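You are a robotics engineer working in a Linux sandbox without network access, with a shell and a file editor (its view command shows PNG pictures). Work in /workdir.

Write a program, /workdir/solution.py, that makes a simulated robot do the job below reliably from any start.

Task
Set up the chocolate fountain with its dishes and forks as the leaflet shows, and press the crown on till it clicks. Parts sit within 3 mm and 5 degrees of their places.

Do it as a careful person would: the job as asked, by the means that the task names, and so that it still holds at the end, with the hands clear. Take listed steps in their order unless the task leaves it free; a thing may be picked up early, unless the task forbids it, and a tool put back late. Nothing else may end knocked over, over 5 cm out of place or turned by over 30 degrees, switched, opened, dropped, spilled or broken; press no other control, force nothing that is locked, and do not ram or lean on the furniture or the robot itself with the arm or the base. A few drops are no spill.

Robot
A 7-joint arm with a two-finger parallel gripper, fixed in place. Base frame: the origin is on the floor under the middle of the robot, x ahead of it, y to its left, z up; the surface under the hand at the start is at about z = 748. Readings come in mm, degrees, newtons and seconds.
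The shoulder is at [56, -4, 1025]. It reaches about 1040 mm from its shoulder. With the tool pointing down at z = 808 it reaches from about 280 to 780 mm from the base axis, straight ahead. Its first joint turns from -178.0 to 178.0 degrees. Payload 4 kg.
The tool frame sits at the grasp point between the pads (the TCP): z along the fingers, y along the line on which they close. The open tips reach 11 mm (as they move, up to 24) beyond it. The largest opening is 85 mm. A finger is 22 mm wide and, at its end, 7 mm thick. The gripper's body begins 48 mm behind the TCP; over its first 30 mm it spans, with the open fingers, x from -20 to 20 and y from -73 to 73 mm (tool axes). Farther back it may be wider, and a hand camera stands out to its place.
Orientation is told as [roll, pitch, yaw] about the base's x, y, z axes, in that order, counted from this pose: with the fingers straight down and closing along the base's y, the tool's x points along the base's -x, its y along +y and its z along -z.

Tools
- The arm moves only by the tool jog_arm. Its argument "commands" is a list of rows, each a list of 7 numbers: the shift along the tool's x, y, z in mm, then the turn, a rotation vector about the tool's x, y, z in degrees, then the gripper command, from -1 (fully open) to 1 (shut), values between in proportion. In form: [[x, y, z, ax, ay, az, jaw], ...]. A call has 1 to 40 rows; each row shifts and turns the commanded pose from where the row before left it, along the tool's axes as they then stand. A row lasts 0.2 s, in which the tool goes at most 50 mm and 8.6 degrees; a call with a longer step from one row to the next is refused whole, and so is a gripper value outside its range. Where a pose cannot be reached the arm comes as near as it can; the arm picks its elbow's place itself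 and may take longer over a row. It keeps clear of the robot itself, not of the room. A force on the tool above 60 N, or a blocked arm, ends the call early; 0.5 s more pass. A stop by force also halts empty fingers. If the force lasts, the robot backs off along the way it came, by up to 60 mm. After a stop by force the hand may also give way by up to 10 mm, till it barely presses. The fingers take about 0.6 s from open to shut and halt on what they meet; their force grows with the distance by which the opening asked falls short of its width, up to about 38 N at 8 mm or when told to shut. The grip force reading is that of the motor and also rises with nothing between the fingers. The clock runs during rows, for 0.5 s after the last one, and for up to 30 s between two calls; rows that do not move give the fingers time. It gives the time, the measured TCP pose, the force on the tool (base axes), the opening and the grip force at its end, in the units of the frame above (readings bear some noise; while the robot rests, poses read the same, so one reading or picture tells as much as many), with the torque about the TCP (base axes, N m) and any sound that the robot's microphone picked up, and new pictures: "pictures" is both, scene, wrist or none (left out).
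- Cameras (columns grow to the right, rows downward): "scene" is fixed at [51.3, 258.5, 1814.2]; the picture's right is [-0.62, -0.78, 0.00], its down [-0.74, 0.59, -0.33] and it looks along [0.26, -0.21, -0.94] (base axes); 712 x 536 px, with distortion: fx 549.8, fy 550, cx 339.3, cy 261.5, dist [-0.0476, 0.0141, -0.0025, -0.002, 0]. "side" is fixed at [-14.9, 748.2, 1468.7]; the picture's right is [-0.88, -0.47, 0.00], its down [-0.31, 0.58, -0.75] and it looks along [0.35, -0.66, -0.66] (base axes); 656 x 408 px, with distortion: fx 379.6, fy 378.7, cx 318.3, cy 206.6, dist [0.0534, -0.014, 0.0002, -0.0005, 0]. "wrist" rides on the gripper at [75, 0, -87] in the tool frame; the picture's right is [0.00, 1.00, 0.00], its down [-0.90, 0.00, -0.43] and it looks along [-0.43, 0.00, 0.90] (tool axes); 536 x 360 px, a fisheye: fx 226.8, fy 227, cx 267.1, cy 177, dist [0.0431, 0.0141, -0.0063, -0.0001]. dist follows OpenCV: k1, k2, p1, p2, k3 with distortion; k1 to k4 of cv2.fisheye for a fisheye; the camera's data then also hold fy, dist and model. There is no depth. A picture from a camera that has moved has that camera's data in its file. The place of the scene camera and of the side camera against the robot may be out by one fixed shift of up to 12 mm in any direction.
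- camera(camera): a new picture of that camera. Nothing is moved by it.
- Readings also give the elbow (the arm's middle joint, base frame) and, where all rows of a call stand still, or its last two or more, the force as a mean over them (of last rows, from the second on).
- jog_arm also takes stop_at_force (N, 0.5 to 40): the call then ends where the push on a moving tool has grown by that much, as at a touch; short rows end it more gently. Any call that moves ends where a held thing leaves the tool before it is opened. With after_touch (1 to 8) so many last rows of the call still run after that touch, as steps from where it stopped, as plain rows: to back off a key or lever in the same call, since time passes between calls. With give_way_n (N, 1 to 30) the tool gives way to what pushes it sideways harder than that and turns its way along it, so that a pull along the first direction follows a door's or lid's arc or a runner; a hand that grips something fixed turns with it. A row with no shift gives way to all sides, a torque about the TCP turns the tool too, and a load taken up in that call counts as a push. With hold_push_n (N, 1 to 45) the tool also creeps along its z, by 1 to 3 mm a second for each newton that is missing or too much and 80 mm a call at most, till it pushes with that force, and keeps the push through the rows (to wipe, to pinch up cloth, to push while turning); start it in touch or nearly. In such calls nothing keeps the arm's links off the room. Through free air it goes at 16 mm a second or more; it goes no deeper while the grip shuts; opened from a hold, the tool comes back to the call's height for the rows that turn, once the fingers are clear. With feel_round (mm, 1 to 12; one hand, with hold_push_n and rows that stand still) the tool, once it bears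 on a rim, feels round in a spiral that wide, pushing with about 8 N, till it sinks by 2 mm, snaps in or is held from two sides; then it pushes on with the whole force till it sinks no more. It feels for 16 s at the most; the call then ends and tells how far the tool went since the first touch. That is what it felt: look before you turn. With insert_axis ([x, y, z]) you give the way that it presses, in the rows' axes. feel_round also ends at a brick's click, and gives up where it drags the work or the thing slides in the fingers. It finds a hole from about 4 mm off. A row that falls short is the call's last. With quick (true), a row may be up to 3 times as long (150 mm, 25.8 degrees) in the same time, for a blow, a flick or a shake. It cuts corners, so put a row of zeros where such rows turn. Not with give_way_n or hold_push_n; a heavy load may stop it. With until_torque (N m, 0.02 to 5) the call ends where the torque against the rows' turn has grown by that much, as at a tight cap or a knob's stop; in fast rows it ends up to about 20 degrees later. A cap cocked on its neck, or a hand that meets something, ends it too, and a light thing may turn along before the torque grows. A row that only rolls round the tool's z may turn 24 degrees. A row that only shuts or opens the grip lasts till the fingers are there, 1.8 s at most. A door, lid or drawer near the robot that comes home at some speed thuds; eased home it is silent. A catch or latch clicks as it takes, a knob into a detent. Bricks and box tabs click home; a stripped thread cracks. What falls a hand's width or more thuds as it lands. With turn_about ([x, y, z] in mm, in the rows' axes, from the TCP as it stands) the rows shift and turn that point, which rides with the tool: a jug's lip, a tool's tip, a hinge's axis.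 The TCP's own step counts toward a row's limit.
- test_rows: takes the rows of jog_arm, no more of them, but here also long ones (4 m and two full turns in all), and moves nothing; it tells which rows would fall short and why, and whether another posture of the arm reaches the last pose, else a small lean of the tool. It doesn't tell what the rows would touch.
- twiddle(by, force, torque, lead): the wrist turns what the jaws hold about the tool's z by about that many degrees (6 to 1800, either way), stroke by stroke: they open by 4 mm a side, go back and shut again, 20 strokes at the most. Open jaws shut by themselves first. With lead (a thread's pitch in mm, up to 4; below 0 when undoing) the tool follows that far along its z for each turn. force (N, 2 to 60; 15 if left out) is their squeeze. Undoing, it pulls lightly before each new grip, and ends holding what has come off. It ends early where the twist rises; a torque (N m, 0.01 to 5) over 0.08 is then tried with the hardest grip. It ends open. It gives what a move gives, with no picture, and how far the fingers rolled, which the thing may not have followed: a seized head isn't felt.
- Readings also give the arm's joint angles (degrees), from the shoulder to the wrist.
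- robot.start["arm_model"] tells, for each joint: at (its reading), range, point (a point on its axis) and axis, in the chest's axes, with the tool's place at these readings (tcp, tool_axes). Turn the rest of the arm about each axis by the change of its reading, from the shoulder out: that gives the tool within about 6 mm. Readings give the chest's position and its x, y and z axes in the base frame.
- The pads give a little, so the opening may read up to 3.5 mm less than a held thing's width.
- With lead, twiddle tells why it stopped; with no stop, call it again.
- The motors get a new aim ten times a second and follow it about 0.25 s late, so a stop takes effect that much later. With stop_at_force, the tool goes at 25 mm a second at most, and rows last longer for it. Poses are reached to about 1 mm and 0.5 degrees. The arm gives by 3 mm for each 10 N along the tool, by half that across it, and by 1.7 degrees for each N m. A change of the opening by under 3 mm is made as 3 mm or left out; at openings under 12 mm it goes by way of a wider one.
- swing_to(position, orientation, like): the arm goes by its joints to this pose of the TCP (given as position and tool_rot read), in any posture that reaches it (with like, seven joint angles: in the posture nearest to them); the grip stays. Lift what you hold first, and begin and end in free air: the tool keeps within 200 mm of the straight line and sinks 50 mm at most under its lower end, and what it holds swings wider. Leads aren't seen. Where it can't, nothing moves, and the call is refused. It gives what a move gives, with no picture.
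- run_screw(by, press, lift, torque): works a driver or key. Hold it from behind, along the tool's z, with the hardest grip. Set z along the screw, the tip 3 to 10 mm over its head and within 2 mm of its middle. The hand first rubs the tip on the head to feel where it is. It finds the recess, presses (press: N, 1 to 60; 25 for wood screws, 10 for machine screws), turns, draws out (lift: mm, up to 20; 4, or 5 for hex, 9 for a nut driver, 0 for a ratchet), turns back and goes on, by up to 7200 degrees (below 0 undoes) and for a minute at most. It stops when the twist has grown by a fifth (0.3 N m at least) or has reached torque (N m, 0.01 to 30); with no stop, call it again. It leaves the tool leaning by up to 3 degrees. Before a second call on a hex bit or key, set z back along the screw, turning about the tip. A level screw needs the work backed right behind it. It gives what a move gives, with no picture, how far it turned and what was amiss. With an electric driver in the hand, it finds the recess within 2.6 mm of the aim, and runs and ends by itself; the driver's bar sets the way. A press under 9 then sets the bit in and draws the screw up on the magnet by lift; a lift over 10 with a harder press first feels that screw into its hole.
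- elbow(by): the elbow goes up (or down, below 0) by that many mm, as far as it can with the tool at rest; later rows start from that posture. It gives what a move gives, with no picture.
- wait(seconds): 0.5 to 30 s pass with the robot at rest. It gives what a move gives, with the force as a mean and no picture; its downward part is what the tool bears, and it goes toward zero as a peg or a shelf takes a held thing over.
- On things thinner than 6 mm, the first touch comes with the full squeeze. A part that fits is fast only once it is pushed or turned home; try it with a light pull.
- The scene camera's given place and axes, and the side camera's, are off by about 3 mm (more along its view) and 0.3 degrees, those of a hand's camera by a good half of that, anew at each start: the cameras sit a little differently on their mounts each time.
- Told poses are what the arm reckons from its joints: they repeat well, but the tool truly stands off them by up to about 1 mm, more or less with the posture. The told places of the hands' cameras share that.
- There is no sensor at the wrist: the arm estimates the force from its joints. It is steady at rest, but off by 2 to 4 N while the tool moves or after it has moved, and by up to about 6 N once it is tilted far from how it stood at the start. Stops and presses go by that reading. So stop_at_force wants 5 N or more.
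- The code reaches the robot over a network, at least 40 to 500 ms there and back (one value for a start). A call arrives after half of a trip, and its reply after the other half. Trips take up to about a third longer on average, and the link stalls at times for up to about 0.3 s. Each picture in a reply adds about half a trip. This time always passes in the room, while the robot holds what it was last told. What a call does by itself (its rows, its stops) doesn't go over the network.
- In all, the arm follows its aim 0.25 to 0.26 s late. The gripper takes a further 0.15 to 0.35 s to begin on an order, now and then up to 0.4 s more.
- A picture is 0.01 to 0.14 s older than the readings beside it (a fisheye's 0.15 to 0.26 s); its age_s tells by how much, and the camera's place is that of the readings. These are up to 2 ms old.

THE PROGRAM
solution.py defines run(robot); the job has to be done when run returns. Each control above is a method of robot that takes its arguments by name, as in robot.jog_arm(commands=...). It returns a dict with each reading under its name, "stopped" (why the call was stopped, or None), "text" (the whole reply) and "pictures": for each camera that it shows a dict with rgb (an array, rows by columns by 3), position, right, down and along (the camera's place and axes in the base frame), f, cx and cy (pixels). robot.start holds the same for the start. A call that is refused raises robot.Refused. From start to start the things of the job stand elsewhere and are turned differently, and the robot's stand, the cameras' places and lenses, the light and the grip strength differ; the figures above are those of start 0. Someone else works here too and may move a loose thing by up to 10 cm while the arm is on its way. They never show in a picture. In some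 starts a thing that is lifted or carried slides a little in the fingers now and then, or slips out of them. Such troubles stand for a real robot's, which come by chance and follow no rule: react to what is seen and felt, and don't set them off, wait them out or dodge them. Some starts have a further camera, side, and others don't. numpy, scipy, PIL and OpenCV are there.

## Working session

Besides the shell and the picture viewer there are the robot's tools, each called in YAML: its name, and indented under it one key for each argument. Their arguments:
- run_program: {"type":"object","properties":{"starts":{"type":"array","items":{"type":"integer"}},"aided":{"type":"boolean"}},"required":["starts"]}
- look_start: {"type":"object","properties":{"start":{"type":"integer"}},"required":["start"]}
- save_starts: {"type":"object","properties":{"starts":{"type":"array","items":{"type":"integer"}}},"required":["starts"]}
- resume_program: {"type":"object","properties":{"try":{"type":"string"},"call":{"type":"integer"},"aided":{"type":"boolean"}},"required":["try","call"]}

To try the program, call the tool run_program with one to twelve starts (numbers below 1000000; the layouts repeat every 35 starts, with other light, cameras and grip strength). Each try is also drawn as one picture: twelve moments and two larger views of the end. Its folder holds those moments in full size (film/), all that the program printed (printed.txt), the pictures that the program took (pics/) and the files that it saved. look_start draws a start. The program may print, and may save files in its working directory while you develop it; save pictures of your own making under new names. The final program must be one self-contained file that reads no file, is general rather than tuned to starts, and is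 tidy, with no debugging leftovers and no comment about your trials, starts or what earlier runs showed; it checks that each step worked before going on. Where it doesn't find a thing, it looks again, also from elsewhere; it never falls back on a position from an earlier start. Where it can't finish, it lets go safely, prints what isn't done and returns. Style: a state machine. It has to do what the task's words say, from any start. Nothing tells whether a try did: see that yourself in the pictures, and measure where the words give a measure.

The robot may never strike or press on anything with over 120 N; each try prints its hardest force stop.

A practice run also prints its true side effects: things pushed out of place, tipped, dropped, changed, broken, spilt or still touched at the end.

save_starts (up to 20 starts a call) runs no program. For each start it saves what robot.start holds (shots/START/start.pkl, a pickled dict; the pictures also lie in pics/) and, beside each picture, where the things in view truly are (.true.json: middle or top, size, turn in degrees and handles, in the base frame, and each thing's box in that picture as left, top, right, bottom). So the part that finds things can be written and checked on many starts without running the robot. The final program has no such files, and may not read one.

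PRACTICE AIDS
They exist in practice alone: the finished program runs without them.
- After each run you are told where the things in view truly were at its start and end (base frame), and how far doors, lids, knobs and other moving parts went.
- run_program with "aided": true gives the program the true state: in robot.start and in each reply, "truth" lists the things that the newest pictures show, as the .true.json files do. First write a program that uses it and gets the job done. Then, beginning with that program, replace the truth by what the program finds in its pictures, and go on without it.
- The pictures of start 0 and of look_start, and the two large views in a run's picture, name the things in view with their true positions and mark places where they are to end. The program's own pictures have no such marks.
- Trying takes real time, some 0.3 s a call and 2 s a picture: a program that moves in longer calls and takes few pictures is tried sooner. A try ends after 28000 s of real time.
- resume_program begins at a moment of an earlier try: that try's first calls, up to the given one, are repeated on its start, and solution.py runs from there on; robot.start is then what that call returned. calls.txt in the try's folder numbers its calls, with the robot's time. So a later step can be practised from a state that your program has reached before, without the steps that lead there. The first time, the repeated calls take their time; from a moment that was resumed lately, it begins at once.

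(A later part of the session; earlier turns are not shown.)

run_program:
  starts: [1046,1056,1057,1058,1059,1060,1061,1062,1063,1064,1065,1066]
  aided: true

```text
start 1046: the program ran to its end; ended at 938 s after 567 calls; force stops 0; side effects: none; picture: runs/027_start1046/film.png
truly, at the start (base frame, mm): chocolate fountain base middle [194.0, 460.0, 786.0], turned -45.0 degrees; fountain basin middle [-11.0, 764.0, 775.0], turned -45.0 degrees; spiral auger middle [477.0, 318.0, 825.0], turned -45.0 degrees; fountain tower middle [281.0, 134.0, 816.0], turned -173.0 degrees; large fountain tier middle [-24.0, 567.0, 776.0], turned -45.0 degrees; middle fountain tier middle [-187.0, 662.0, 772.0], turned 140.0 degrees; small fountain tier middle [106.0, 672.0, 773.0], turned -45.0 degrees; strawberry dish middle [362.0, 157.0, 780.0], turned -45.0 degrees; marshmallow dish middle [231.0, 234.0, 780.0], turned 136.0 degrees; banana dish middle [430.0, 56.0, 775.0], turned 157.0 degrees; fudge dish middle [105.0, 317.0, 768.0], turned 48.0 degrees; blue dipping fork middle [479.0, 181.0, 814.0], turned -45.0 degrees; green dipping fork middle [386.0, 274.0, 814.0], turned -45.0 degrees; orange dipping fork middle [339.0, 321.0, 814.0], turned -45.0 degrees; purple dipping fork middle [433.0, 228.0, 814.0], turned -45.0 degrees; fountain crown middle [540.0, 255.0, 772.0], turned -45.0 degrees
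truly, at the end (base frame, mm): chocolate fountain base middle [194.0, 460.0, 786.0], turned -45.0 degrees; fountain basin middle [222.0, 489.0, 819.0], turned -68.0 degrees; spiral auger middle [222.0, 488.0, 873.0], turned -8.0 degrees; fountain tower middle [223.0, 490.0, 876.0], turned 178.0 degrees; large fountain tier middle [223.0, 490.0, 854.0], turned -68.0 degrees; middle fountain tier middle [223.0, 490.0, 886.0], turned 96.0 degrees; small fountain tier middle [222.0, 490.0, 917.0], turned -57.0 degrees; strawberry dish middle [65.0, 467.0, 776.0], turned 30.0 degrees; marshmallow dish middle [111.0, 421.0, 776.0], turned -111.0 degrees; banana dish middle [156.0, 377.0, 776.0], turned -142.0 degrees; fudge dish middle [201.0, 332.0, 776.0], turned 34.0 degrees; blue dipping fork middle [109.0, 528.0, 816.0], turned 15.0 degrees; green dipping fork middle [161.0, 580.0, 816.0], turned 1.0 degrees; orange dipping fork middle [314.0, 427.0, 816.0], turned -37.0 degrees; purple dipping fork middle [262.0, 375.0, 816.0], turned -15.0 degrees; fountain crown middle [223.0, 490.0, 948.0], turned 8.0 degrees
The tower has left the fingers.
The fountain is set up.

start 1056: the program ran to its end; ended at 847 s after 510 calls; force stops 0; side effects: none; picture: runs/027_start1056/film.png
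truly, at the start (base frame, mm): chocolate fountain base middle [300.0, 354.0, 786.0], turned -45.0 degrees; fountain basin middle [91.0, 646.0, 775.0], turned -43.0 degrees; spiral auger middle [583.0, 212.0, 825.0], turned -45.0 degrees; fountain tower middle [519.0, 276.0, 828.0], turned -45.0 degrees; large fountain tier middle [84.0, 449.0, 776.0], turned -43.0 degrees; middle fountain tier middle [-48.0, 505.0, 775.0], turned -30.0 degrees; small fountain tier middle [211.0, 558.0, 773.0], turned -43.0 degrees; strawberry dish middle [442.0, -16.0, 775.0], turned -139.0 degrees; marshmallow dish middle [308.0, 113.0, 774.0], turned -168.0 degrees; banana dish middle [485.0, -59.0, 775.0], turned 51.0 degrees; fudge dish middle [398.0, 79.0, 780.0], turned 162.0 degrees; blue dipping fork middle [585.0, 75.0, 814.0], turned -45.0 degrees; green dipping fork middle [492.0, 168.0, 814.0], turned -45.0 degrees; orange dipping fork middle [445.0, 215.0, 814.0], turned -45.0 degrees; purple dipping fork middle [539.0, 122.0, 814.0], turned -45.0 degrees; fountain crown middle [646.0, 149.0, 772.0], turned -45.0 degrees
truly, at the end (base frame, mm): chocolate fountain base middle [300.0, 354.0, 786.0], turned -45.0 degrees; fountain basin middle [327.0, 381.0, 819.0], turned -81.0 degrees; spiral auger middle [328.0, 381.0, 873.0], turned -13.0 degrees; fountain tower middle [328.0, 381.0, 876.0], turned -21.0 degrees; large fountain tier middle [328.0, 381.0, 854.0], turned -81.0 degrees; middle fountain tier middle [328.0, 381.0, 886.0], turned -75.0 degrees; small fountain tier middle [328.0, 381.0, 917.0], turned -65.0 degrees; strawberry dish middle [171.0, 361.0, 776.0], turned -65.0 degrees; marshmallow dish middle [216.0, 316.0, 776.0], turned -56.0 degrees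; banana dish middle [262.0, 271.0, 776.0], turned 176.0 degrees; fudge dish middle [307.0, 225.0, 776.0], turned -168.0 degrees; blue dipping fork middle [215.0, 421.0, 816.0], turned 15.0 degrees; green dipping fork middle [267.0, 474.0, 816.0], turned -2.0 degrees; orange dipping fork middle [420.0, 321.0, 816.0], turned -32.0 degrees; purple dipping fork middle [368.0, 269.0, 816.0], turned -22.0 degrees; fountain crown middle [328.0, 381.0, 948.0], turned -14.0 degrees
The fountain is set up.

start 1057: the program ran to its end; ended at 995 s after 515 calls; force stops 0; side effects: none; picture: runs/027_start1057/film.png
truly, at the start (base frame, mm): chocolate fountain base middle [264.0, 389.0, 786.0], turned -45.0 degrees; fountain basin middle [59.0, 693.0, 775.0], turned -45.0 degrees; spiral auger middle [547.0, 248.0, 825.0], turned -45.0 degrees; fountain tower middle [484.0, 311.0, 828.0], turned -45.0 degrees; large fountain tier middle [46.0, 496.0, 776.0], turned -45.0 degrees; middle fountain tier middle [-65.0, 594.0, 775.0], turned -45.0 degrees; small fountain tier middle [177.0, 601.0, 773.0], turned -45.0 degrees; strawberry dish middle [433.0, 86.0, 780.0], turned -45.0 degrees; marshmallow dish middle [275.0, 144.0, 774.0], turned -172.0 degrees; banana dish middle [467.0, 6.0, 780.0], turned -44.0 degrees; fudge dish middle [386.0, 133.0, 780.0], turned -45.0 degrees; blue dipping fork middle [550.0, 111.0, 814.0], turned -45.0 degrees; green dipping fork middle [457.0, 204.0, 814.0], turned -45.0 degrees; orange dipping fork middle [410.0, 250.0, 814.0], turned -45.0 degrees; purple dipping fork middle [503.0, 157.0, 814.0], turned -45.0 degrees; fountain crown middle [611.0, 184.0, 772.0], turned -45.0 degrees
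truly, at the end (base frame, mm): chocolate fountain base middle [264.0, 389.0, 786.0], turned -45.0 degrees; fountain basin middle [293.0, 416.0, 819.0], turned -76.0 degrees; spiral auger middle [293.0, 417.0, 873.0], turned -13.0 degrees; fountain tower middle [294.0, 416.0, 876.0], turned 18.0 degrees; large fountain tier middle [295.0, 416.0, 854.0], turned -81.0 degrees; middle fountain tier middle [295.0, 417.0, 886.0], turned -85.0 degrees; small fountain tier middle [294.0, 417.0, 917.0], turned -68.0 degrees; strawberry dish middle [136.0, 396.0, 776.0], turned 43.0 degrees; marshmallow dish middle [180.0, 351.0, 776.0], turned -70.0 degrees; banana dish middle [226.0, 306.0, 776.0], turned 61.0 degrees; fudge dish middle [272.0, 260.0, 776.0], turned 15.0 degrees; blue dipping fork middle [179.0, 457.0, 816.0], turned 15.0 degrees; green dipping fork middle [232.0, 509.0, 816.0], turned 0.0 degrees; orange dipping fork middle [385.0, 356.0, 816.0], turned -38.0 degrees; purple dipping fork middle [332.0, 304.0, 816.0], turned -23.0 degrees; fountain crown middle [294.0, 416.0, 948.0], turned -9.0 degrees
The fountain is set up.

start 1058: the program ran to its end; ended at 910 s after 525 calls; force stops 0; side effects: none; picture: runs/027_start1058/film.png
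truly, at the start (base frame, mm): chocolate fountain base middle [300.0, 354.0, 786.0], turned -45.0 degrees; fountain basin middle [97.0, 643.0, 775.0], turned -43.0 degrees; spiral auger middle [576.0, 206.0, 825.0], turned -46.0 degrees; fountain tower middle [514.0, 270.0, 828.0], turned -46.0 degrees; large fountain tier middle [90.0, 446.0, 776.0], turned -43.0 degrees; middle fountain tier middle [-25.0, 541.0, 775.0], turned -43.0 degrees; small fountain tier middle [217.0, 555.0, 773.0], turned -43.0 degrees; strawberry dish middle [459.0, -8.0, 780.0], turned 136.0 degrees; marshmallow dish middle [367.0, 142.0, 780.0], turned -46.0 degrees; banana dish middle [508.0, -75.0, 774.0], turned 68.0 degrees; fudge dish middle [407.0, 53.0, 780.0], turned -168.0 degrees; blue dipping fork middle [577.0, 68.0, 814.0], turned -46.0 degrees; green dipping fork middle [485.0, 164.0, 814.0], turned -46.0 degrees; orange dipping fork middle [439.0, 211.0, 814.0], turned -46.0 degrees; purple dipping fork middle [531.0, 116.0, 814.0], turned -46.0 degrees; fountain crown middle [639.0, 141.0, 772.0], turned -46.0 degrees
truly, at the end (base frame, mm): chocolate fountain base middle [300.0, 354.0, 786.0], turned -45.0 degrees; fountain basin middle [328.0, 382.0, 819.0], turned -81.0 degrees; spiral auger middle [328.0, 382.0, 873.0], turned -16.0 degrees; fountain tower middle [328.0, 383.0, 876.0], turned -51.0 degrees; large fountain tier middle [328.0, 384.0, 854.0], turned -73.0 degrees; middle fountain tier middle [328.0, 383.0, 886.0], turned -89.0 degrees; small fountain tier middle [328.0, 384.0, 917.0], turned -65.0 degrees; strawberry dish middle [171.0, 361.0, 776.0], turned -127.0 degrees; marshmallow dish middle [217.0, 315.0, 776.0], turned -76.0 degrees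; banana dish middle [261.0, 271.0, 776.0], turned -149.0 degrees; fudge dish middle [307.0, 225.0, 776.0], turned -130.0 degrees; blue dipping fork middle [215.0, 422.0, 816.0], turned 15.0 degrees; green dipping fork middle [267.0, 474.0, 816.0], turned 0.0 degrees; orange dipping fork middle [420.0, 321.0, 816.0], turned -32.0 degrees; purple dipping fork middle [368.0, 269.0, 816.0], turned -16.0 degrees; fountain crown middle [328.0, 383.0, 948.0], turned -13.0 degrees
The fountain is set up.

start 1059: the program ran to its end; ended at 1056 s after 522 calls; force stops 0; side effects: none; picture: runs/027_start1059/film.png
truly, at the start (base frame, mm): chocolate fountain base middle [300.0, 354.0, 786.0], turned -45.0 degrees; fountain basin middle [105.0, 646.0, 775.0], turned -45.0 degrees; spiral auger middle [583.0, 212.0, 825.0], turned -45.0 degrees; fountain tower middle [519.0, 276.0, 828.0], turned -45.0 degrees; large fountain tier middle [93.0, 449.0, 776.0], turned -45.0 degrees; middle fountain tier middle [-19.0, 546.0, 775.0], turned -45.0 degrees; small fountain tier middle [223.0, 555.0, 773.0], turned -45.0 degrees; strawberry dish middle [468.0, 51.0, 780.0], turned -45.0 degrees; marshmallow dish middle [375.0, 144.0, 780.0], turned -45.0 degrees; banana dish middle [515.0, 4.0, 780.0], turned -45.0 degrees; fudge dish middle [421.0, 98.0, 780.0], turned -45.0 degrees; blue dipping fork middle [585.0, 75.0, 814.0], turned -45.0 degrees; green dipping fork middle [492.0, 168.0, 814.0], turned -45.0 degrees; orange dipping fork middle [445.0, 215.0, 814.0], turned -45.0 degrees; purple dipping fork middle [539.0, 122.0, 814.0], turned -45.0 degrees; fountain crown middle [544.0, -66.0, 760.0], turned 150.0 degrees
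truly, at the end (base frame, mm): chocolate fountain base middle [300.0, 354.0, 786.0], turned -45.0 degrees; fountain basin middle [329.0, 381.0, 819.0], turned -75.0 degrees; spiral auger middle [328.0, 381.0, 873.0], turned -13.0 degrees; fountain tower middle [329.0, 381.0, 876.0], turned -23.0 degrees; large fountain tier middle [329.0, 382.0, 854.0], turned -75.0 degrees; middle fountain tier middle [329.0, 381.0, 886.0], turned -91.0 degrees; small fountain tier middle [330.0, 381.0, 917.0], turned -67.0 degrees; strawberry dish middle [172.0, 361.0, 776.0], turned 52.0 degrees; marshmallow dish middle [217.0, 316.0, 776.0], turned -75.0 degrees; banana dish middle [263.0, 270.0, 776.0], turned 68.0 degrees; fudge dish middle [307.0, 225.0, 776.0], turned 8.0 degrees; blue dipping fork middle [215.0, 421.0, 816.0], turned 11.0 degrees; green dipping fork middle [267.0, 474.0, 816.0], turned 1.0 degrees; orange dipping fork middle [420.0, 321.0, 816.0], turned -31.0 degrees; purple dipping fork middle [368.0, 269.0, 816.0], turned -15.0 degrees; fountain crown middle [329.0, 381.0, 948.0], turned -105.0 degrees
The fountain is set up.

start 1060: the program ran to its end; ended at 945 s after 518 calls; force stops 0; side effects: none; picture: runs/027_start1060/film.png
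truly, at the start (base frame, mm): chocolate fountain base middle [335.0, 460.0, 786.0], turned -45.0 degrees; fountain basin middle [124.0, 762.0, 775.0], turned -44.0 degrees; spiral auger middle [618.0, 318.0, 825.0], turned -45.0 degrees; fountain tower middle [554.0, 382.0, 828.0], turned -45.0 degrees; large fountain tier middle [116.0, 565.0, 776.0], turned -44.0 degrees; middle fountain tier middle [2.0, 660.0, 775.0], turned -44.0 degrees; small fountain tier middle [243.0, 672.0, 773.0], turned -44.0 degrees; strawberry dish middle [503.0, 157.0, 780.0], turned -45.0 degrees; marshmallow dish middle [393.0, 239.0, 780.0], turned 26.0 degrees; banana dish middle [552.0, 39.0, 775.0], turned 70.0 degrees; fudge dish middle [457.0, 204.0, 780.0], turned -45.0 degrees; blue dipping fork middle [621.0, 181.0, 814.0], turned -45.0 degrees; green dipping fork middle [527.0, 275.0, 814.0], turned -45.0 degrees; orange dipping fork middle [481.0, 321.0, 814.0], turned -45.0 degrees; purple dipping fork middle [574.0, 228.0, 814.0], turned -45.0 degrees; fountain crown middle [682.0, 255.0, 772.0], turned -45.0 degrees
truly, at the end (base frame, mm): chocolate fountain base middle [335.0, 460.0, 786.0], turned -45.0 degrees; fountain basin middle [363.0, 489.0, 819.0], turned -67.0 degrees; spiral auger middle [363.0, 488.0, 873.0], turned -15.0 degrees; fountain tower middle [362.0, 489.0, 876.0], turned -37.0 degrees; large fountain tier middle [362.0, 489.0, 854.0], turned -73.0 degrees; middle fountain tier middle [363.0, 489.0, 886.0], turned -82.0 degrees; small fountain tier middle [362.0, 489.0, 917.0], turned -58.0 degrees; strawberry dish middle [206.0, 468.0, 776.0], turned 38.0 degrees; marshmallow dish middle [252.0, 421.0, 776.0], turned -19.0 degrees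; banana dish middle [297.0, 377.0, 776.0], turned -150.0 degrees; fudge dish middle [341.0, 332.0, 776.0], turned -38.0 degrees; blue dipping fork middle [250.0, 528.0, 816.0], turned 8.0 degrees; green dipping fork middle [303.0, 580.0, 816.0], turned -8.0 degrees; orange dipping fork middle [455.0, 427.0, 816.0], turned -36.0 degrees; purple dipping fork middle [403.0, 375.0, 816.0], turned -23.0 degrees; fountain crown middle [362.0, 489.0, 948.0], turned -7.0 degrees
The fingers missed the fudge dish.
The fountain is set up.

start 1061: the program ran to its end; ended at 1053 s after 515 calls; force stops 0; side effects: none; picture: runs/027_start1061/film.png
truly, at the start (base frame, mm): chocolate fountain base middle [370.0, 495.0, 786.0], turned -45.0 degrees; fountain basin middle [165.0, 799.0, 775.0], turned -45.0 degrees; spiral auger middle [653.0, 354.0, 825.0], turned -45.0 degrees; fountain tower middle [590.0, 417.0, 828.0], turned -45.0 degrees; large fountain tier middle [152.0, 603.0, 776.0], turned -45.0 degrees; middle fountain tier middle [-30.0, 701.0, 771.0], turned -71.0 degrees; small fountain tier middle [283.0, 707.0, 773.0], turned -45.0 degrees; strawberry dish middle [519.0, 173.0, 780.0], turned 144.0 degrees; marshmallow dish middle [445.0, 286.0, 780.0], turned -45.0 degrees; banana dish middle [590.0, 67.0, 768.0], turned 18.0 degrees; fudge dish middle [492.0, 239.0, 780.0], turned -45.0 degrees; blue dipping fork middle [656.0, 217.0, 814.0], turned -45.0 degrees; green dipping fork middle [563.0, 310.0, 814.0], turned -45.0 degrees; orange dipping fork middle [516.0, 357.0, 814.0], turned -45.0 degrees; purple dipping fork middle [609.0, 263.0, 814.0], turned -45.0 degrees; fountain crown middle [717.0, 290.0, 772.0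], turned -45.0 degrees
truly, at the end (base frame, mm): chocolate fountain base middle [370.0, 495.0, 786.0], turned -45.0 degrees; fountain basin middle [399.0, 523.0, 819.0], turned -70.0 degrees; spiral auger middle [398.0, 523.0, 873.0], turned -15.0 degrees; fountain tower middle [399.0, 523.0, 876.0], turned -30.0 degrees; large fountain tier middle [399.0, 524.0, 854.0], turned -67.0 degrees; middle fountain tier middle [399.0, 523.0, 886.0], turned -120.0 degrees; small fountain tier middle [399.0, 523.0, 917.0], turned -60.0 degrees; strawberry dish middle [242.0, 503.0, 776.0], turned -139.0 degrees; marshmallow dish middle [287.0, 456.0, 776.0], turned -90.0 degrees; banana dish middle [333.0, 412.0, 776.0], turned 97.0 degrees; fudge dish middle [377.0, 367.0, 776.0], turned 30.0 degrees; blue dipping fork middle [285.0, 563.0, 816.0], turned 0.0 degrees; green dipping fork middle [338.0, 615.0, 816.0], turned -9.0 degrees; orange dipping fork middle [491.0, 463.0, 816.0], turned -37.0 degrees; purple dipping fork middle [438.0, 410.0, 816.0], turned -23.0 degrees; fountain crown middle [399.0, 523.0, 948.0], turned -7.0 degrees
The fountain is set up.

start 1062: the program ran to its end; ended at 860 s after 502 calls; force stops 0; side effects: none; picture: runs/027_start1062/film.png
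truly, at the start (base frame, mm): chocolate fountain base middle [300.0, 495.0, 786.0], turned -45.0 degrees; fountain basin middle [98.0, 787.0, 775.0], turned -49.0 degrees; spiral auger middle [583.0, 354.0, 825.0], turned -45.0 degrees; fountain tower middle [272.0, 291.0, 816.0], turned 55.0 degrees; large fountain tier middle [73.0, 592.0, 776.0], turned -49.0 degrees; middle fountain tier middle [-32.0, 696.0, 775.0], turned -49.0 degrees; small fountain tier middle [209.0, 688.0, 773.0], turned -49.0 degrees; strawberry dish middle [468.0, 193.0, 780.0], turned -45.0 degrees; marshmallow dish middle [375.0, 286.0, 780.0], turned -45.0 degrees; banana dish middle [493.0, 73.0, 775.0], turned 28.0 degrees; fudge dish middle [421.0, 239.0, 780.0], turned -45.0 degrees; blue dipping fork middle [585.0, 217.0, 814.0], turned -45.0 degrees; green dipping fork middle [492.0, 310.0, 814.0], turned -45.0 degrees; orange dipping fork middle [445.0, 357.0, 814.0], turned -45.0 degrees; purple dipping fork middle [539.0, 263.0, 814.0], turned -45.0 degrees; fountain crown middle [363.0, 195.0, 760.0], turned -125.0 degrees
truly, at the end (base frame, mm): chocolate fountain base middle [300.0, 495.0, 786.0], turned -45.0 degrees; fountain basin middle [327.0, 524.0, 819.0], turned -83.0 degrees; spiral auger middle [327.0, 524.0, 873.0], turned -22.0 degrees; fountain tower middle [327.0, 525.0, 876.0], turned 40.0 degrees; large fountain tier middle [327.0, 525.0, 854.0], turned -84.0 degrees; middle fountain tier middle [327.0, 524.0, 886.0], turned -86.0 degrees; small fountain tier middle [327.0, 524.0, 917.0], turned -63.0 degrees; strawberry dish middle [171.0, 503.0, 776.0], turned 38.0 degrees; marshmallow dish middle [216.0, 457.0, 776.0], turned 7.0 degrees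; banana dish middle [261.0, 412.0, 776.0], turned 94.0 degrees; fudge dish middle [307.0, 366.0, 776.0], turned 15.0 degrees; blue dipping fork middle [215.0, 563.0, 816.0], turned 7.0 degrees; green dipping fork middle [267.0, 615.0, 816.0], turned -8.0 degrees; orange dipping fork middle [420.0, 462.0, 816.0], turned -37.0 degrees; purple dipping fork middle [367.0, 410.0, 816.0], turned -24.0 degrees; fountain crown middle [327.0, 525.0, 948.0], turned -97.0 degrees
The fountain is set up.

start 1063: the program ran to its end; ended at 982 s after 536 calls; force stops 0; side effects: none; picture: runs/027_start1063/film.png
truly, at the start (base frame, mm): chocolate fountain base middle [229.0, 424.0, 786.0], turned -45.0 degrees; fountain basin middle [24.0, 728.0, 775.0], turned -45.0 degrees; spiral auger middle [512.0, 283.0, 825.0], turned -45.0 degrees; fountain tower middle [448.0, 346.0, 828.0], turned -45.0 degrees; large fountain tier middle [11.0, 532.0, 776.0], turned -45.0 degrees; middle fountain tier middle [-156.0, 633.0, 772.0], turned 36.0 degrees; small fountain tier middle [141.0, 636.0, 773.0], turned -45.0 degrees; strawberry dish middle [257.0, 201.0, 780.0], turned 110.0 degrees; marshmallow dish middle [370.0, 49.0, 774.0], turned -35.0 degrees; banana dish middle [444.0, 75.0, 780.0], turned -45.0 degrees; fudge dish middle [351.0, 168.0, 780.0], turned -45.0 degrees; blue dipping fork middle [515.0, 146.0, 814.0], turned -45.0 degrees; green dipping fork middle [421.0, 239.0, 814.0], turned -45.0 degrees; orange dipping fork middle [375.0, 286.0, 814.0], turned -45.0 degrees; purple dipping fork middle [468.0, 192.0, 814.0], turned -45.0 degrees; fountain crown middle [576.0, 219.0, 772.0], turned -45.0 degrees
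truly, at the end (base frame, mm): chocolate fountain base middle [229.0, 424.0, 786.0], turned -45.0 degrees; fountain basin middle [258.0, 452.0, 819.0], turned -68.0 degrees; spiral auger middle [258.0, 452.0, 873.0], turned -8.0 degrees; fountain tower middle [259.0, 452.0, 876.0], turned -3.0 degrees; large fountain tier middle [259.0, 452.0, 854.0], turned -76.0 degrees; middle fountain tier middle [259.0, 452.0, 886.0], turned -15.0 degrees; small fountain tier middle [259.0, 452.0, 917.0], turned -60.0 degrees; strawberry dish middle [102.0, 431.0, 776.0], turned 169.0 degrees; marshmallow dish middle [145.0, 387.0, 776.0], turned 91.0 degrees; banana dish middle [192.0, 341.0, 776.0], turned 52.0 degrees; fudge dish middle [237.0, 295.0, 776.0], turned -16.0 degrees; blue dipping fork middle [144.0, 492.0, 816.0], turned 25.0 degrees; green dipping fork middle [197.0, 545.0, 816.0], turned -3.0 degrees; orange dipping fork middle [349.0, 392.0, 816.0], turned -37.0 degrees; purple dipping fork middle [297.0, 340.0, 816.0], turned -18.0 degrees; fountain crown middle [259.0, 452.0, 948.0], turned -1.0 degrees
The fountain is set up.

start 1064: the program ran to its end; ended at 936 s after 511 calls; force stops 0; side effects: none; picture: runs/027_start1064/film.png
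truly, at the start (base frame, mm): chocolate fountain base middle [371.0, 424.0, 786.0], turned -45.0 degrees; fountain basin middle [137.0, 737.0, 775.0], turned -41.0 degrees; spiral auger middle [646.0, 276.0, 825.0], turned -45.0 degrees; fountain tower middle [582.0, 339.0, 828.0], turned -45.0 degrees; large fountain tier middle [139.0, 540.0, 776.0], turned -41.0 degrees; middle fountain tier middle [20.0, 629.0, 775.0], turned -41.0 degrees; small fountain tier middle [261.0, 654.0, 773.0], turned -41.0 degrees; strawberry dish middle [533.0, 114.0, 780.0], turned -45.0 degrees; marshmallow dish middle [439.0, 207.0, 780.0], turned -45.0 degrees; banana dish middle [576.0, 44.0, 780.0], turned -151.0 degrees; fudge dish middle [486.0, 160.0, 780.0], turned -45.0 degrees; blue dipping fork middle [650.0, 139.0, 814.0], turned -45.0 degrees; green dipping fork middle [556.0, 231.0, 814.0], turned -45.0 degrees; orange dipping fork middle [509.0, 278.0, 814.0], turned -45.0 degrees; purple dipping fork middle [603.0, 185.0, 814.0], turned -45.0 degrees; fountain crown middle [710.0, 213.0, 772.0], turned -45.0 degrees
truly, at the end (base frame, mm): chocolate fountain base middle [371.0, 424.0, 786.0], turned -45.0 degrees; fountain basin middle [399.0, 453.0, 819.0], turned -70.0 degrees; spiral auger middle [399.0, 453.0, 873.0], turned -15.0 degrees; fountain tower middle [399.0, 453.0, 876.0], turned -58.0 degrees; large fountain tier middle [399.0, 454.0, 854.0], turned -57.0 degrees; middle fountain tier middle [399.0, 454.0, 886.0], turned -83.0 degrees; small fountain tier middle [399.0, 454.0, 917.0], turned -62.0 degrees; strawberry dish middle [241.0, 432.0, 776.0], turned 38.0 degrees; marshmallow dish middle [287.0, 386.0, 776.0], turned -86.0 degrees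; banana dish middle [333.0, 342.0, 776.0], turned -53.0 degrees; fudge dish middle [378.0, 296.0, 776.0], turned 8.0 degrees; blue dipping fork middle [286.0, 492.0, 816.0], turned 8.0 degrees; green dipping fork middle [338.0, 544.0, 816.0], turned -7.0 degrees; orange dipping fork middle [491.0, 392.0, 816.0], turned -31.0 degrees; purple dipping fork middle [439.0, 339.0, 816.0], turned -22.0 degrees; fountain crown middle [399.0, 453.0, 948.0], turned -60.0 degrees
The fountain is set up.

start 1065: the program ran to its end; ended at 898 s after 516 calls; force stops 0; side effects: none; picture: runs/027_start1065/film.png
truly, at the start (base frame, mm): chocolate fountain base middle [412.0, 38.0, 786.0], turned -90.0 degrees; fountain basin middle [469.0, 422.0, 775.0], turned -86.0 degrees; spiral auger middle [512.0, -262.0, 825.0], turned -90.0 degrees; fountain tower middle [512.0, -172.0, 828.0], turned -90.0 degrees; large fountain tier middle [330.0, 283.0, 776.0], turned -86.0 degrees; middle fountain tier middle [269.0, 406.0, 775.0], turned 15.0 degrees; small fountain tier middle [497.0, 275.0, 773.0], turned -86.0 degrees; strawberry dish middle [317.0, -295.0, 780.0], turned -90.0 degrees; marshmallow dish middle [248.0, -184.0, 774.0], turned -95.0 degrees; banana dish middle [296.0, -392.0, 780.0], turned -42.0 degrees; fudge dish middle [317.0, -229.0, 780.0], turned -90.0 degrees; blue dipping fork middle [417.0, -361.0, 814.0], turned -90.0 degrees; green dipping fork middle [417.0, -229.0, 814.0], turned -90.0 degrees; orange dipping fork middle [417.0, -163.0, 814.0], turned -90.0 degrees; purple dipping fork middle [417.0, -295.0, 814.0], turned -90.0 degrees; fountain crown middle [512.0, -352.0, 772.0], turned -90.0 degrees
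truly, at the end (base frame, mm): chocolate fountain base middle [412.0, 38.0, 786.0], turned -90.0 degrees; fountain basin middle [452.0, 38.0, 819.0], turned -147.0 degrees; spiral auger middle [452.0, 38.0, 873.0], turned -53.0 degrees; fountain tower middle [452.0, 38.0, 876.0], turned -62.0 degrees; large fountain tier middle [451.0, 38.0, 854.0], turned -139.0 degrees; middle fountain tier middle [452.0, 38.0, 886.0], turned -37.0 degrees; small fountain tier middle [452.0, 38.0, 917.0], turned -108.0 degrees; strawberry dish middle [327.0, 134.0, 776.0], turned 23.0 degrees; marshmallow dish middle [326.0, 71.0, 776.0], turned 62.0 degrees; banana dish middle [327.0, 7.0, 776.0], turned 63.0 degrees; fudge dish middle [326.0, -58.0, 776.0], turned -52.0 degrees; blue dipping fork middle [400.0, 146.0, 816.0], turned -24.0 degrees; green dipping fork middle [474.0, 146.0, 816.0], turned -37.0 degrees; orange dipping fork middle [474.0, -70.0, 816.0], turned -77.0 degrees; purple dipping fork middle [400.0, -70.0, 816.0], turned -69.0 degrees; fountain crown middle [452.0, 38.0, 948.0], turned -45.0 degrees
The fountain is set up.

start 1066: the program ran to its end; ended at 902 s after 552 calls; force stops 0; side effects: none; picture: runs/027_start1066/film.png
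truly, at the start (base frame, mm): chocolate fountain base middle [194.0, 460.0, 786.0], turned -45.0 degrees; fountain basin middle [-12.0, 764.0, 775.0], turned -45.0 degrees; spiral auger middle [476.0, 318.0, 825.0], turned -45.0 degrees; fountain tower middle [413.0, 382.0, 828.0], turned -45.0 degrees; large fountain tier middle [-24.0, 567.0, 776.0], turned -45.0 degrees; middle fountain tier middle [-140.0, 624.0, 775.0], turned 46.0 degrees; small fountain tier middle [106.0, 672.0, 773.0], turned -45.0 degrees; strawberry dish middle [407.0, 78.0, 780.0], turned 4.0 degrees; marshmallow dish middle [269.0, 250.0, 780.0], turned -45.0 degrees; banana dish middle [311.0, 106.0, 774.0], turned -7.0 degrees; fudge dish middle [315.0, 204.0, 780.0], turned -45.0 degrees; blue dipping fork middle [479.0, 181.0, 814.0], turned -45.0 degrees; green dipping fork middle [386.0, 275.0, 814.0], turned -45.0 degrees; orange dipping fork middle [339.0, 321.0, 814.0], turned -45.0 degrees; purple dipping fork middle [433.0, 228.0, 814.0], turned -45.0 degrees; fountain crown middle [540.0, 255.0, 772.0], turned -45.0 degrees
truly, at the end (base frame, mm): chocolate fountain base middle [194.0, 460.0, 786.0], turned -45.0 degrees; fountain basin middle [221.0, 487.0, 819.0], turned -68.0 degrees; spiral auger middle [221.0, 488.0, 873.0], turned -15.0 degrees; fountain tower middle [221.0, 487.0, 876.0], turned -15.0 degrees; large fountain tier middle [221.0, 487.0, 854.0], turned -68.0 degrees; middle fountain tier middle [221.0, 487.0, 886.0], turned 16.0 degrees; small fountain tier middle [221.0, 486.0, 917.0], turned -52.0 degrees; strawberry dish middle [66.0, 467.0, 776.0], turned 94.0 degrees; marshmallow dish middle [111.0, 422.0, 776.0], turned 22.0 degrees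; banana dish middle [154.0, 376.0, 776.0], turned 136.0 degrees; fudge dish middle [201.0, 331.0, 776.0], turned 23.0 degrees; blue dipping fork middle [109.0, 528.0, 816.0], turned 15.0 degrees; green dipping fork middle [161.0, 580.0, 816.0], turned 0.0 degrees; orange dipping fork middle [314.0, 427.0, 816.0], turned -37.0 degrees; purple dipping fork middle [261.0, 375.0, 816.0], turned -16.0 degrees; fountain crown middle [221.0, 487.0, 948.0], turned 9.0 degrees
The fountain is set up.
```

```bash
cd /workdir && ls && ls runs | tail -15 && python dev/sum2.py runs/027* 2>&1 | tail -60
```

```text
__pycache__
bak
dev
mk.sh
mont.py
montage.py
pics
runs
shots
solution.py
src
start0
t10.py
t2.py
t3.py
t4.py
t5.py
t6.py
t7.py
t8.py
t9.py
truth.py
v
026_start1053
026_start1054
026_start1055
027_start1046
027_start1056
027_start1057
027_start1058
027_start1059
027_start1060
027_start1061
027_start1062
027_start1063
027_start1064
027_start1065
027_start1066
027_start1046 tower TOUCH in take; The tower has left the fingers.; TAKE>FIND_PART tower v30; FIND_PART>FIND_PART tower v35; crown 6 touches
027_start1056 
027_start1057 FIND_PART>FIND_PART strawberry dish v95; held err orange fork v124 [1.4 0.5 4. ]
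027_start1058 
027_start1059 crown 4 touches
027_start1060 The fingers missed the fudge dish.; TAKE>FIND_PART fudge dish v69; FIND_PART>FIND_PART fudge dish v74
027_start1061 crown 4 touches
027_start1062 
027_start1063 
027_start1064 FIND_PART>FIND_PART crown v63
027_start1065 
027_start1066 SHORT FIND_PART basin; crown 6 touches
```

```bash
cd /workdir && wc -l src/*.py && cat mk.sh && cat src/p0_head.py src/p1_arm.py
```

```text
  122 src/p0_head.py
  170 src/p1_arm.py
  267 src/p2_shapes.py
  478 src/p3_vision.py
  257 src/p4_plan.py
  502 src/p5_job.py
 1796 total
#!/bin/bash
cd /workdir; cat src/p[0-9]_*.py > solution.py; for f in "$@"; do cat dev/$f.py >> solution.py; done; python -m py_compile solution.py && echo built
"""Sets up the chocolate fountain with its dishes and forks, and presses the crown on.

All parts are round, so each is described by a profile and has a pose made of the middle of its
foot and its axis. Poses are found by fitting the profiles to the edges in wrist pictures.
Lengths are in mm, angles in degrees, forces in N, places in the robot's base frame.
"""
import copy
from dataclasses import dataclass, field
from enum import Enum, auto
from itertools import product

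import cv2
import numpy as np
from scipy.spatial.transform import Rotation

UP = np.array([0.0, 0.0, 1.0])
TABLE_Z = 748.0
MAT_THICKNESS = 12.0


# ---------------------------------------------------------------- geometry

def unit(v):
    return v / (np.linalg.norm(v, axis=-1, keepdims=True) + 1e-12)


def rotation(vector):
    """Rotation matrix of a rotation vector in degrees."""
    return cv2.Rodrigues(np.radians(np.asarray(vector, float)))[0]


def rotation_vector(matrix):
    return Rotation.from_matrix(matrix).as_rotvec(degrees=True)


def heading(angle):
    return np.array([np.cos(np.radians(angle)), np.sin(np.radians(angle)), 0.0])


def flat_distance(a, b):
    return np.linalg.norm((a - b)[:2])


def azimuth(v):
    return np.degrees(np.arctan2(v[1], v[0]))


def wrapped(angle):
    return (angle + 180.0) % 360.0 - 180.0


def angle_between(a, b):
    return np.degrees(np.arccos(np.clip(np.dot(a, b), -1.0, 1.0)))


def across(axis):
    """Two unit vectors at right angles to the axis and to each other."""
    first = unit(np.cross(axis, [0.0, 1.0, 0.0] if abs(axis[1]) < 0.8 else UP))
    return first, np.cross(axis, first)


@dataclass
class Pose:
    origin: np.ndarray
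    turn: np.ndarray = field(default_factory=lambda: np.eye(3))

    @classmethod
    def along(cls, origin, axis):
        return cls(origin, np.column_stack([*across(axis), axis]))

    @property
    def axis(self):
        return self.turn[:, 2]

    @property
    def tilt(self):
        return angle_between(self.axis, UP)

    def world(self, points):
        return self.origin + np.asarray(points, float) @ self.turn.T

    def local(self, points):
        return (points - self.origin) @ self.turn

    def carrying(self, inner):
        return Pose(self.world(inner.origin), self.turn @ inner.turn)

    def relative(self, outer):
        return Pose(self.local(outer.origin), self.turn.T @ outer.turn)

    def shifted(self, shift):
        return Pose(self.origin + shift, self.turn)

    def at_height(self, z):
        return self.shifted((z - self.origin[2]) * UP)

    def moved(self, twist, pivot):
        """Shifted by twist[:3] and turned about the pivot by twist[3:]."""
        turn = rotation(twist[3:])
        return Pose(pivot + twist[:3] + turn @ (self.origin - pivot), turn @ self.turn)


FLIP = np.diag([1.0, -1.0, -1.0])
TOOL_AT_ZERO = np.diag([-1.0, 1.0, -1.0])
CAMERA_IN_TOOL = np.array([75.0, 0.0, -87.0])


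def hand_axes(facing, lean, roll=0.0):
    """Tool axes with the camera on the side `facing` and the fingertips leaning that way."""
    return rotation([0, 0, facing]) @ rotation([roll, 0, 0]) @ rotation([0, -lean, 0]) @ FLIP


def hand_angles(axes):
    """The facing, lean and roll that give these tool axes."""
    facing, lean = np.arctan2(axes[0, 1], -axes[1, 1]), np.arctan2(axes[2, 0], -axes[2, 2])
    return np.degrees([facing, lean, -np.arcsin(np.clip(axes[2, 1], -1, 1))])


def fingertip_reach(opening):
    """How far the fingertips stand beyond the TCP; they swing forward as they shut."""
    return np.sqrt(57.15 ** 2 - (opening / 2 - 5) ** 2) - 32.1


# ---------------------------------------------------------------- the arm

class Kinematics:
    """Tells which poses the arm reaches with its elbow up, from the robot's own arm model."""

    FREE = [0, 1, 3, 4, 5, 6]

    def __init__(self, start):
        model = start["arm_model"]
        origin, chest = np.array(start["chest position"]), np.array(start["chest axes"]).T
        self.rest = np.array(model["at"])
        self.limits = np.array(model["range"]) + [3.0, -3.0]
        self.limits[3, 0] += 7.0
        self.points = np.array(model["point"]) @ chest.T + origin
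        self.axes = unit(np.array(model["axis"]) @ chest.T)
        self.tcp = chest @ model["tcp"] + origin
        self.tool = chest @ np.array(model["tool_axes"]).T
        self.column = self.points[0] * [1, 1, 0]

    def bearing(self, point):
        return azimuth(point - self.column)

    def radius(self, point):
        return flat_distance(point, self.column)

    def twist(self, pose):
        """How far the camera's side of the hand is turned from pointing away from the column."""
        return wrapped(hand_angles(pose.turn)[0] - self.bearing(pose.origin))

    def forward(self, joints):
        turn, shift, points, axes = np.eye(3), np.zeros(3), [], []
        for point, axis, angle in zip(self.points, self.axes, joints - self.rest):
            points.append(turn @ point + shift)
            axes.append(turn @ axis)
            step = rotation(axis * angle)
            shift, turn = shift + turn @ (point - step @ point), turn @ step
        return turn @ self.tcp + shift, turn @ self.tool, np.array(points), np.array(axes)

    def solve(self, pose):
        """Joint angles for the tool's pose, or None where it is out of reach."""
        joints = np.array([self.bearing(pose.origin), 35, 0, 80, 0, 60, np.clip(self.twist(pose), -160, 160)], float)
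        for _ in range(30):
            tcp, tool, points, spins = self.forward(joints)
            error = np.r_[(pose.origin - tcp) / 300, cv2.Rodrigues(pose.turn @ tool.T)[0].ravel()]
            if np.linalg.norm(error) < 2e-3:
                return joints
            jacobian = np.vstack([np.cross(spins, tcp - points).T / 300, spins.T])[:, self.FREE]
            step = np.degrees(np.linalg.solve(jacobian.T @ jacobian + 0.002 * np.eye(6), jacobian.T @ error))
            joints[self.FREE] += step * min(1.0, 25 / np.abs(step).max())
            joints = np.clip(joints, *self.limits.T)
        return None

    def reaches(self, *poses):
        return all(self.solve(pose) is not None for pose in poses)

    def wrist_bent(self, pose):
        """Whether the arm reaches the pose with its wrist bent enough not to turn over on the way on."""
        joints = self.solve(pose)
        return joints is not None and joints[5] > 18

    def arc(self, start, end):
        """Poses from start to end that go round the arm's column and never wind the wrist up."""
        first, last = (np.array([self.bearing(pose.origin), self.radius(pose.origin), pose.origin[2],
                                 self.twist(pose), *hand_angles(pose.turn)[1:]]) for pose in (start, end))
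        count = int(max(np.linalg.norm(end.origin - start.origin) / 30, np.abs(last - first)[3:].max() / 7)) + 1
        return [Pose(self.column + radius * heading(bearing) + z * UP, hand_axes(bearing + twist, lean, roll))
                for bearing, radius, z, twist, lean, roll in np.linspace(first, last, count + 1)[1:]]


class Arm:
    """Moves the tool through poses of the base frame and keeps the newest readings."""

    def __init__(self, robot):
        self.robot = robot
        self.model = Kinematics(robot.start)
        self.jaw = -1.0
        self.heard = ""
        self.read(robot.start)
        self.aim = self.pose

    def read(self, reply):
        self.reply = reply
        turn = Rotation.from_euler("xyz", reply["tool_rot"], degrees=True).as_matrix() @ TOOL_AT_ZERO
        self.pose = Pose(np.array(reply["position"], float), turn)
        self.opening = reply["opening"]
        self.heard += reply.get("heard") or ""

    def jog(self, rows, **options):
        self.read(self.robot.jog_arm(commands=[[*row, self.jaw] for row in rows], pictures="none", **options))

    def stay(self, rows, **options):
        self.jog([[0] * 6] * rows, **options)

    def is_at(self, pose):
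        return (np.linalg.norm(self.pose.origin - pose.origin) < 5
                and np.linalg.norm(rotation_vector(self.pose.turn.T @ pose.turn)) < 3)

    def is_blocked(self):
        return bool(self.reply["stopped"]) or np.linalg.norm(self.reply["force"]) > 9

    def follow(self, poses, step=40.0, **options):
        """Goes through the poses at `step` mm a row; tells whether it got to the last one."""
        rows, stations = [], []
        for pose in poses:
            shift, turn = pose.origin - self.aim.origin, rotation_vector(self.aim.turn.T @ pose.turn)
            count = int(max(np.linalg.norm(shift) / step, np.linalg.norm(turn) / 8)) + 1
            for i in range(count):
                local = (self.aim.turn @ rotation(turn * i / count)).T @ shift / count
                rows.append([*local.tolist(), *(turn / count).tolist()])
                stations.append(Pose(self.aim.origin + shift * (i + 1) / count,
                                     self.aim.turn @ rotation(turn * (i + 1) / count)))
            self.aim = pose
        if not options:
            rows.append([0] * 6)
            stations.append(self.aim)
        for first in range(0, len(rows), 40):
            self.jog(rows[first:first + 40], **options)
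            if self.reply["stopped"] or not self.is_at(stations[first:first + 40][-1]):
                self.aim = self.pose
                return False
        return True

    def back_off(self, poses):
        """Goes a little way back along the poses that it could not follow to their end."""
        reached = int(np.argmin([np.linalg.norm(pose.origin - self.pose.origin)
                                 + 100 * np.abs(pose.turn - self.pose.turn).max() for pose in poses]))
        self.follow(poses[max(reached - 4, 0):reached][::-1], 20)

    def move(self, pose, **options):
        return self.follow([pose], **options)

    def feel_to(self, pose, force=8):
        """Goes slowly to the pose, or as far as a first touch."""
        return self.move(pose, step=5, stop_at_force=force)

    def settle(self, pose):
        """Corrects the aim until the measured pose is the wanted one."""
        for _ in range(4):
            error = rotation_vector(self.aim.turn.T @ self.pose.turn)
            self.aim = Pose((self.aim.origin + self.pose.origin) / 2, self.aim.turn @ rotation(error / 2))
            if not self.move(pose, step=15):
                return False
            if flat_distance(self.pose.origin, pose.origin) < 0.5:
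                break
        return True

    def grip(self, opening):
        self.jaw = float(np.clip(1 - 2 * opening / 85, -1, 1))
        self.stay(4)

    def lift_elbow(self):
        """Takes the elbow back to its highest place, from which it drifts in long moves."""
        if abs(self.reply["joint angles"][2]) > 20:
            self.read(self.robot.elbow(by=150))

    def swing(self, pose):
        """Goes to the pose by the joints, which also puts the elbow back in its usual place."""
        joints = self.model.solve(pose)
        if joints is None:
            return False
        angles = Rotation.from_matrix(pose.turn @ TOOL_AT_ZERO).as_euler("xyz", degrees=True)
        try:
            self.read(self.robot.swing_to(position=pose.origin.tolist(), orientation=angles.tolist(),
                                          like=joints.tolist()))
        except self.robot.Refused:
            return False
        self.aim = self.pose
        return not self.reply["stopped"] and self.is_at(pose)
```

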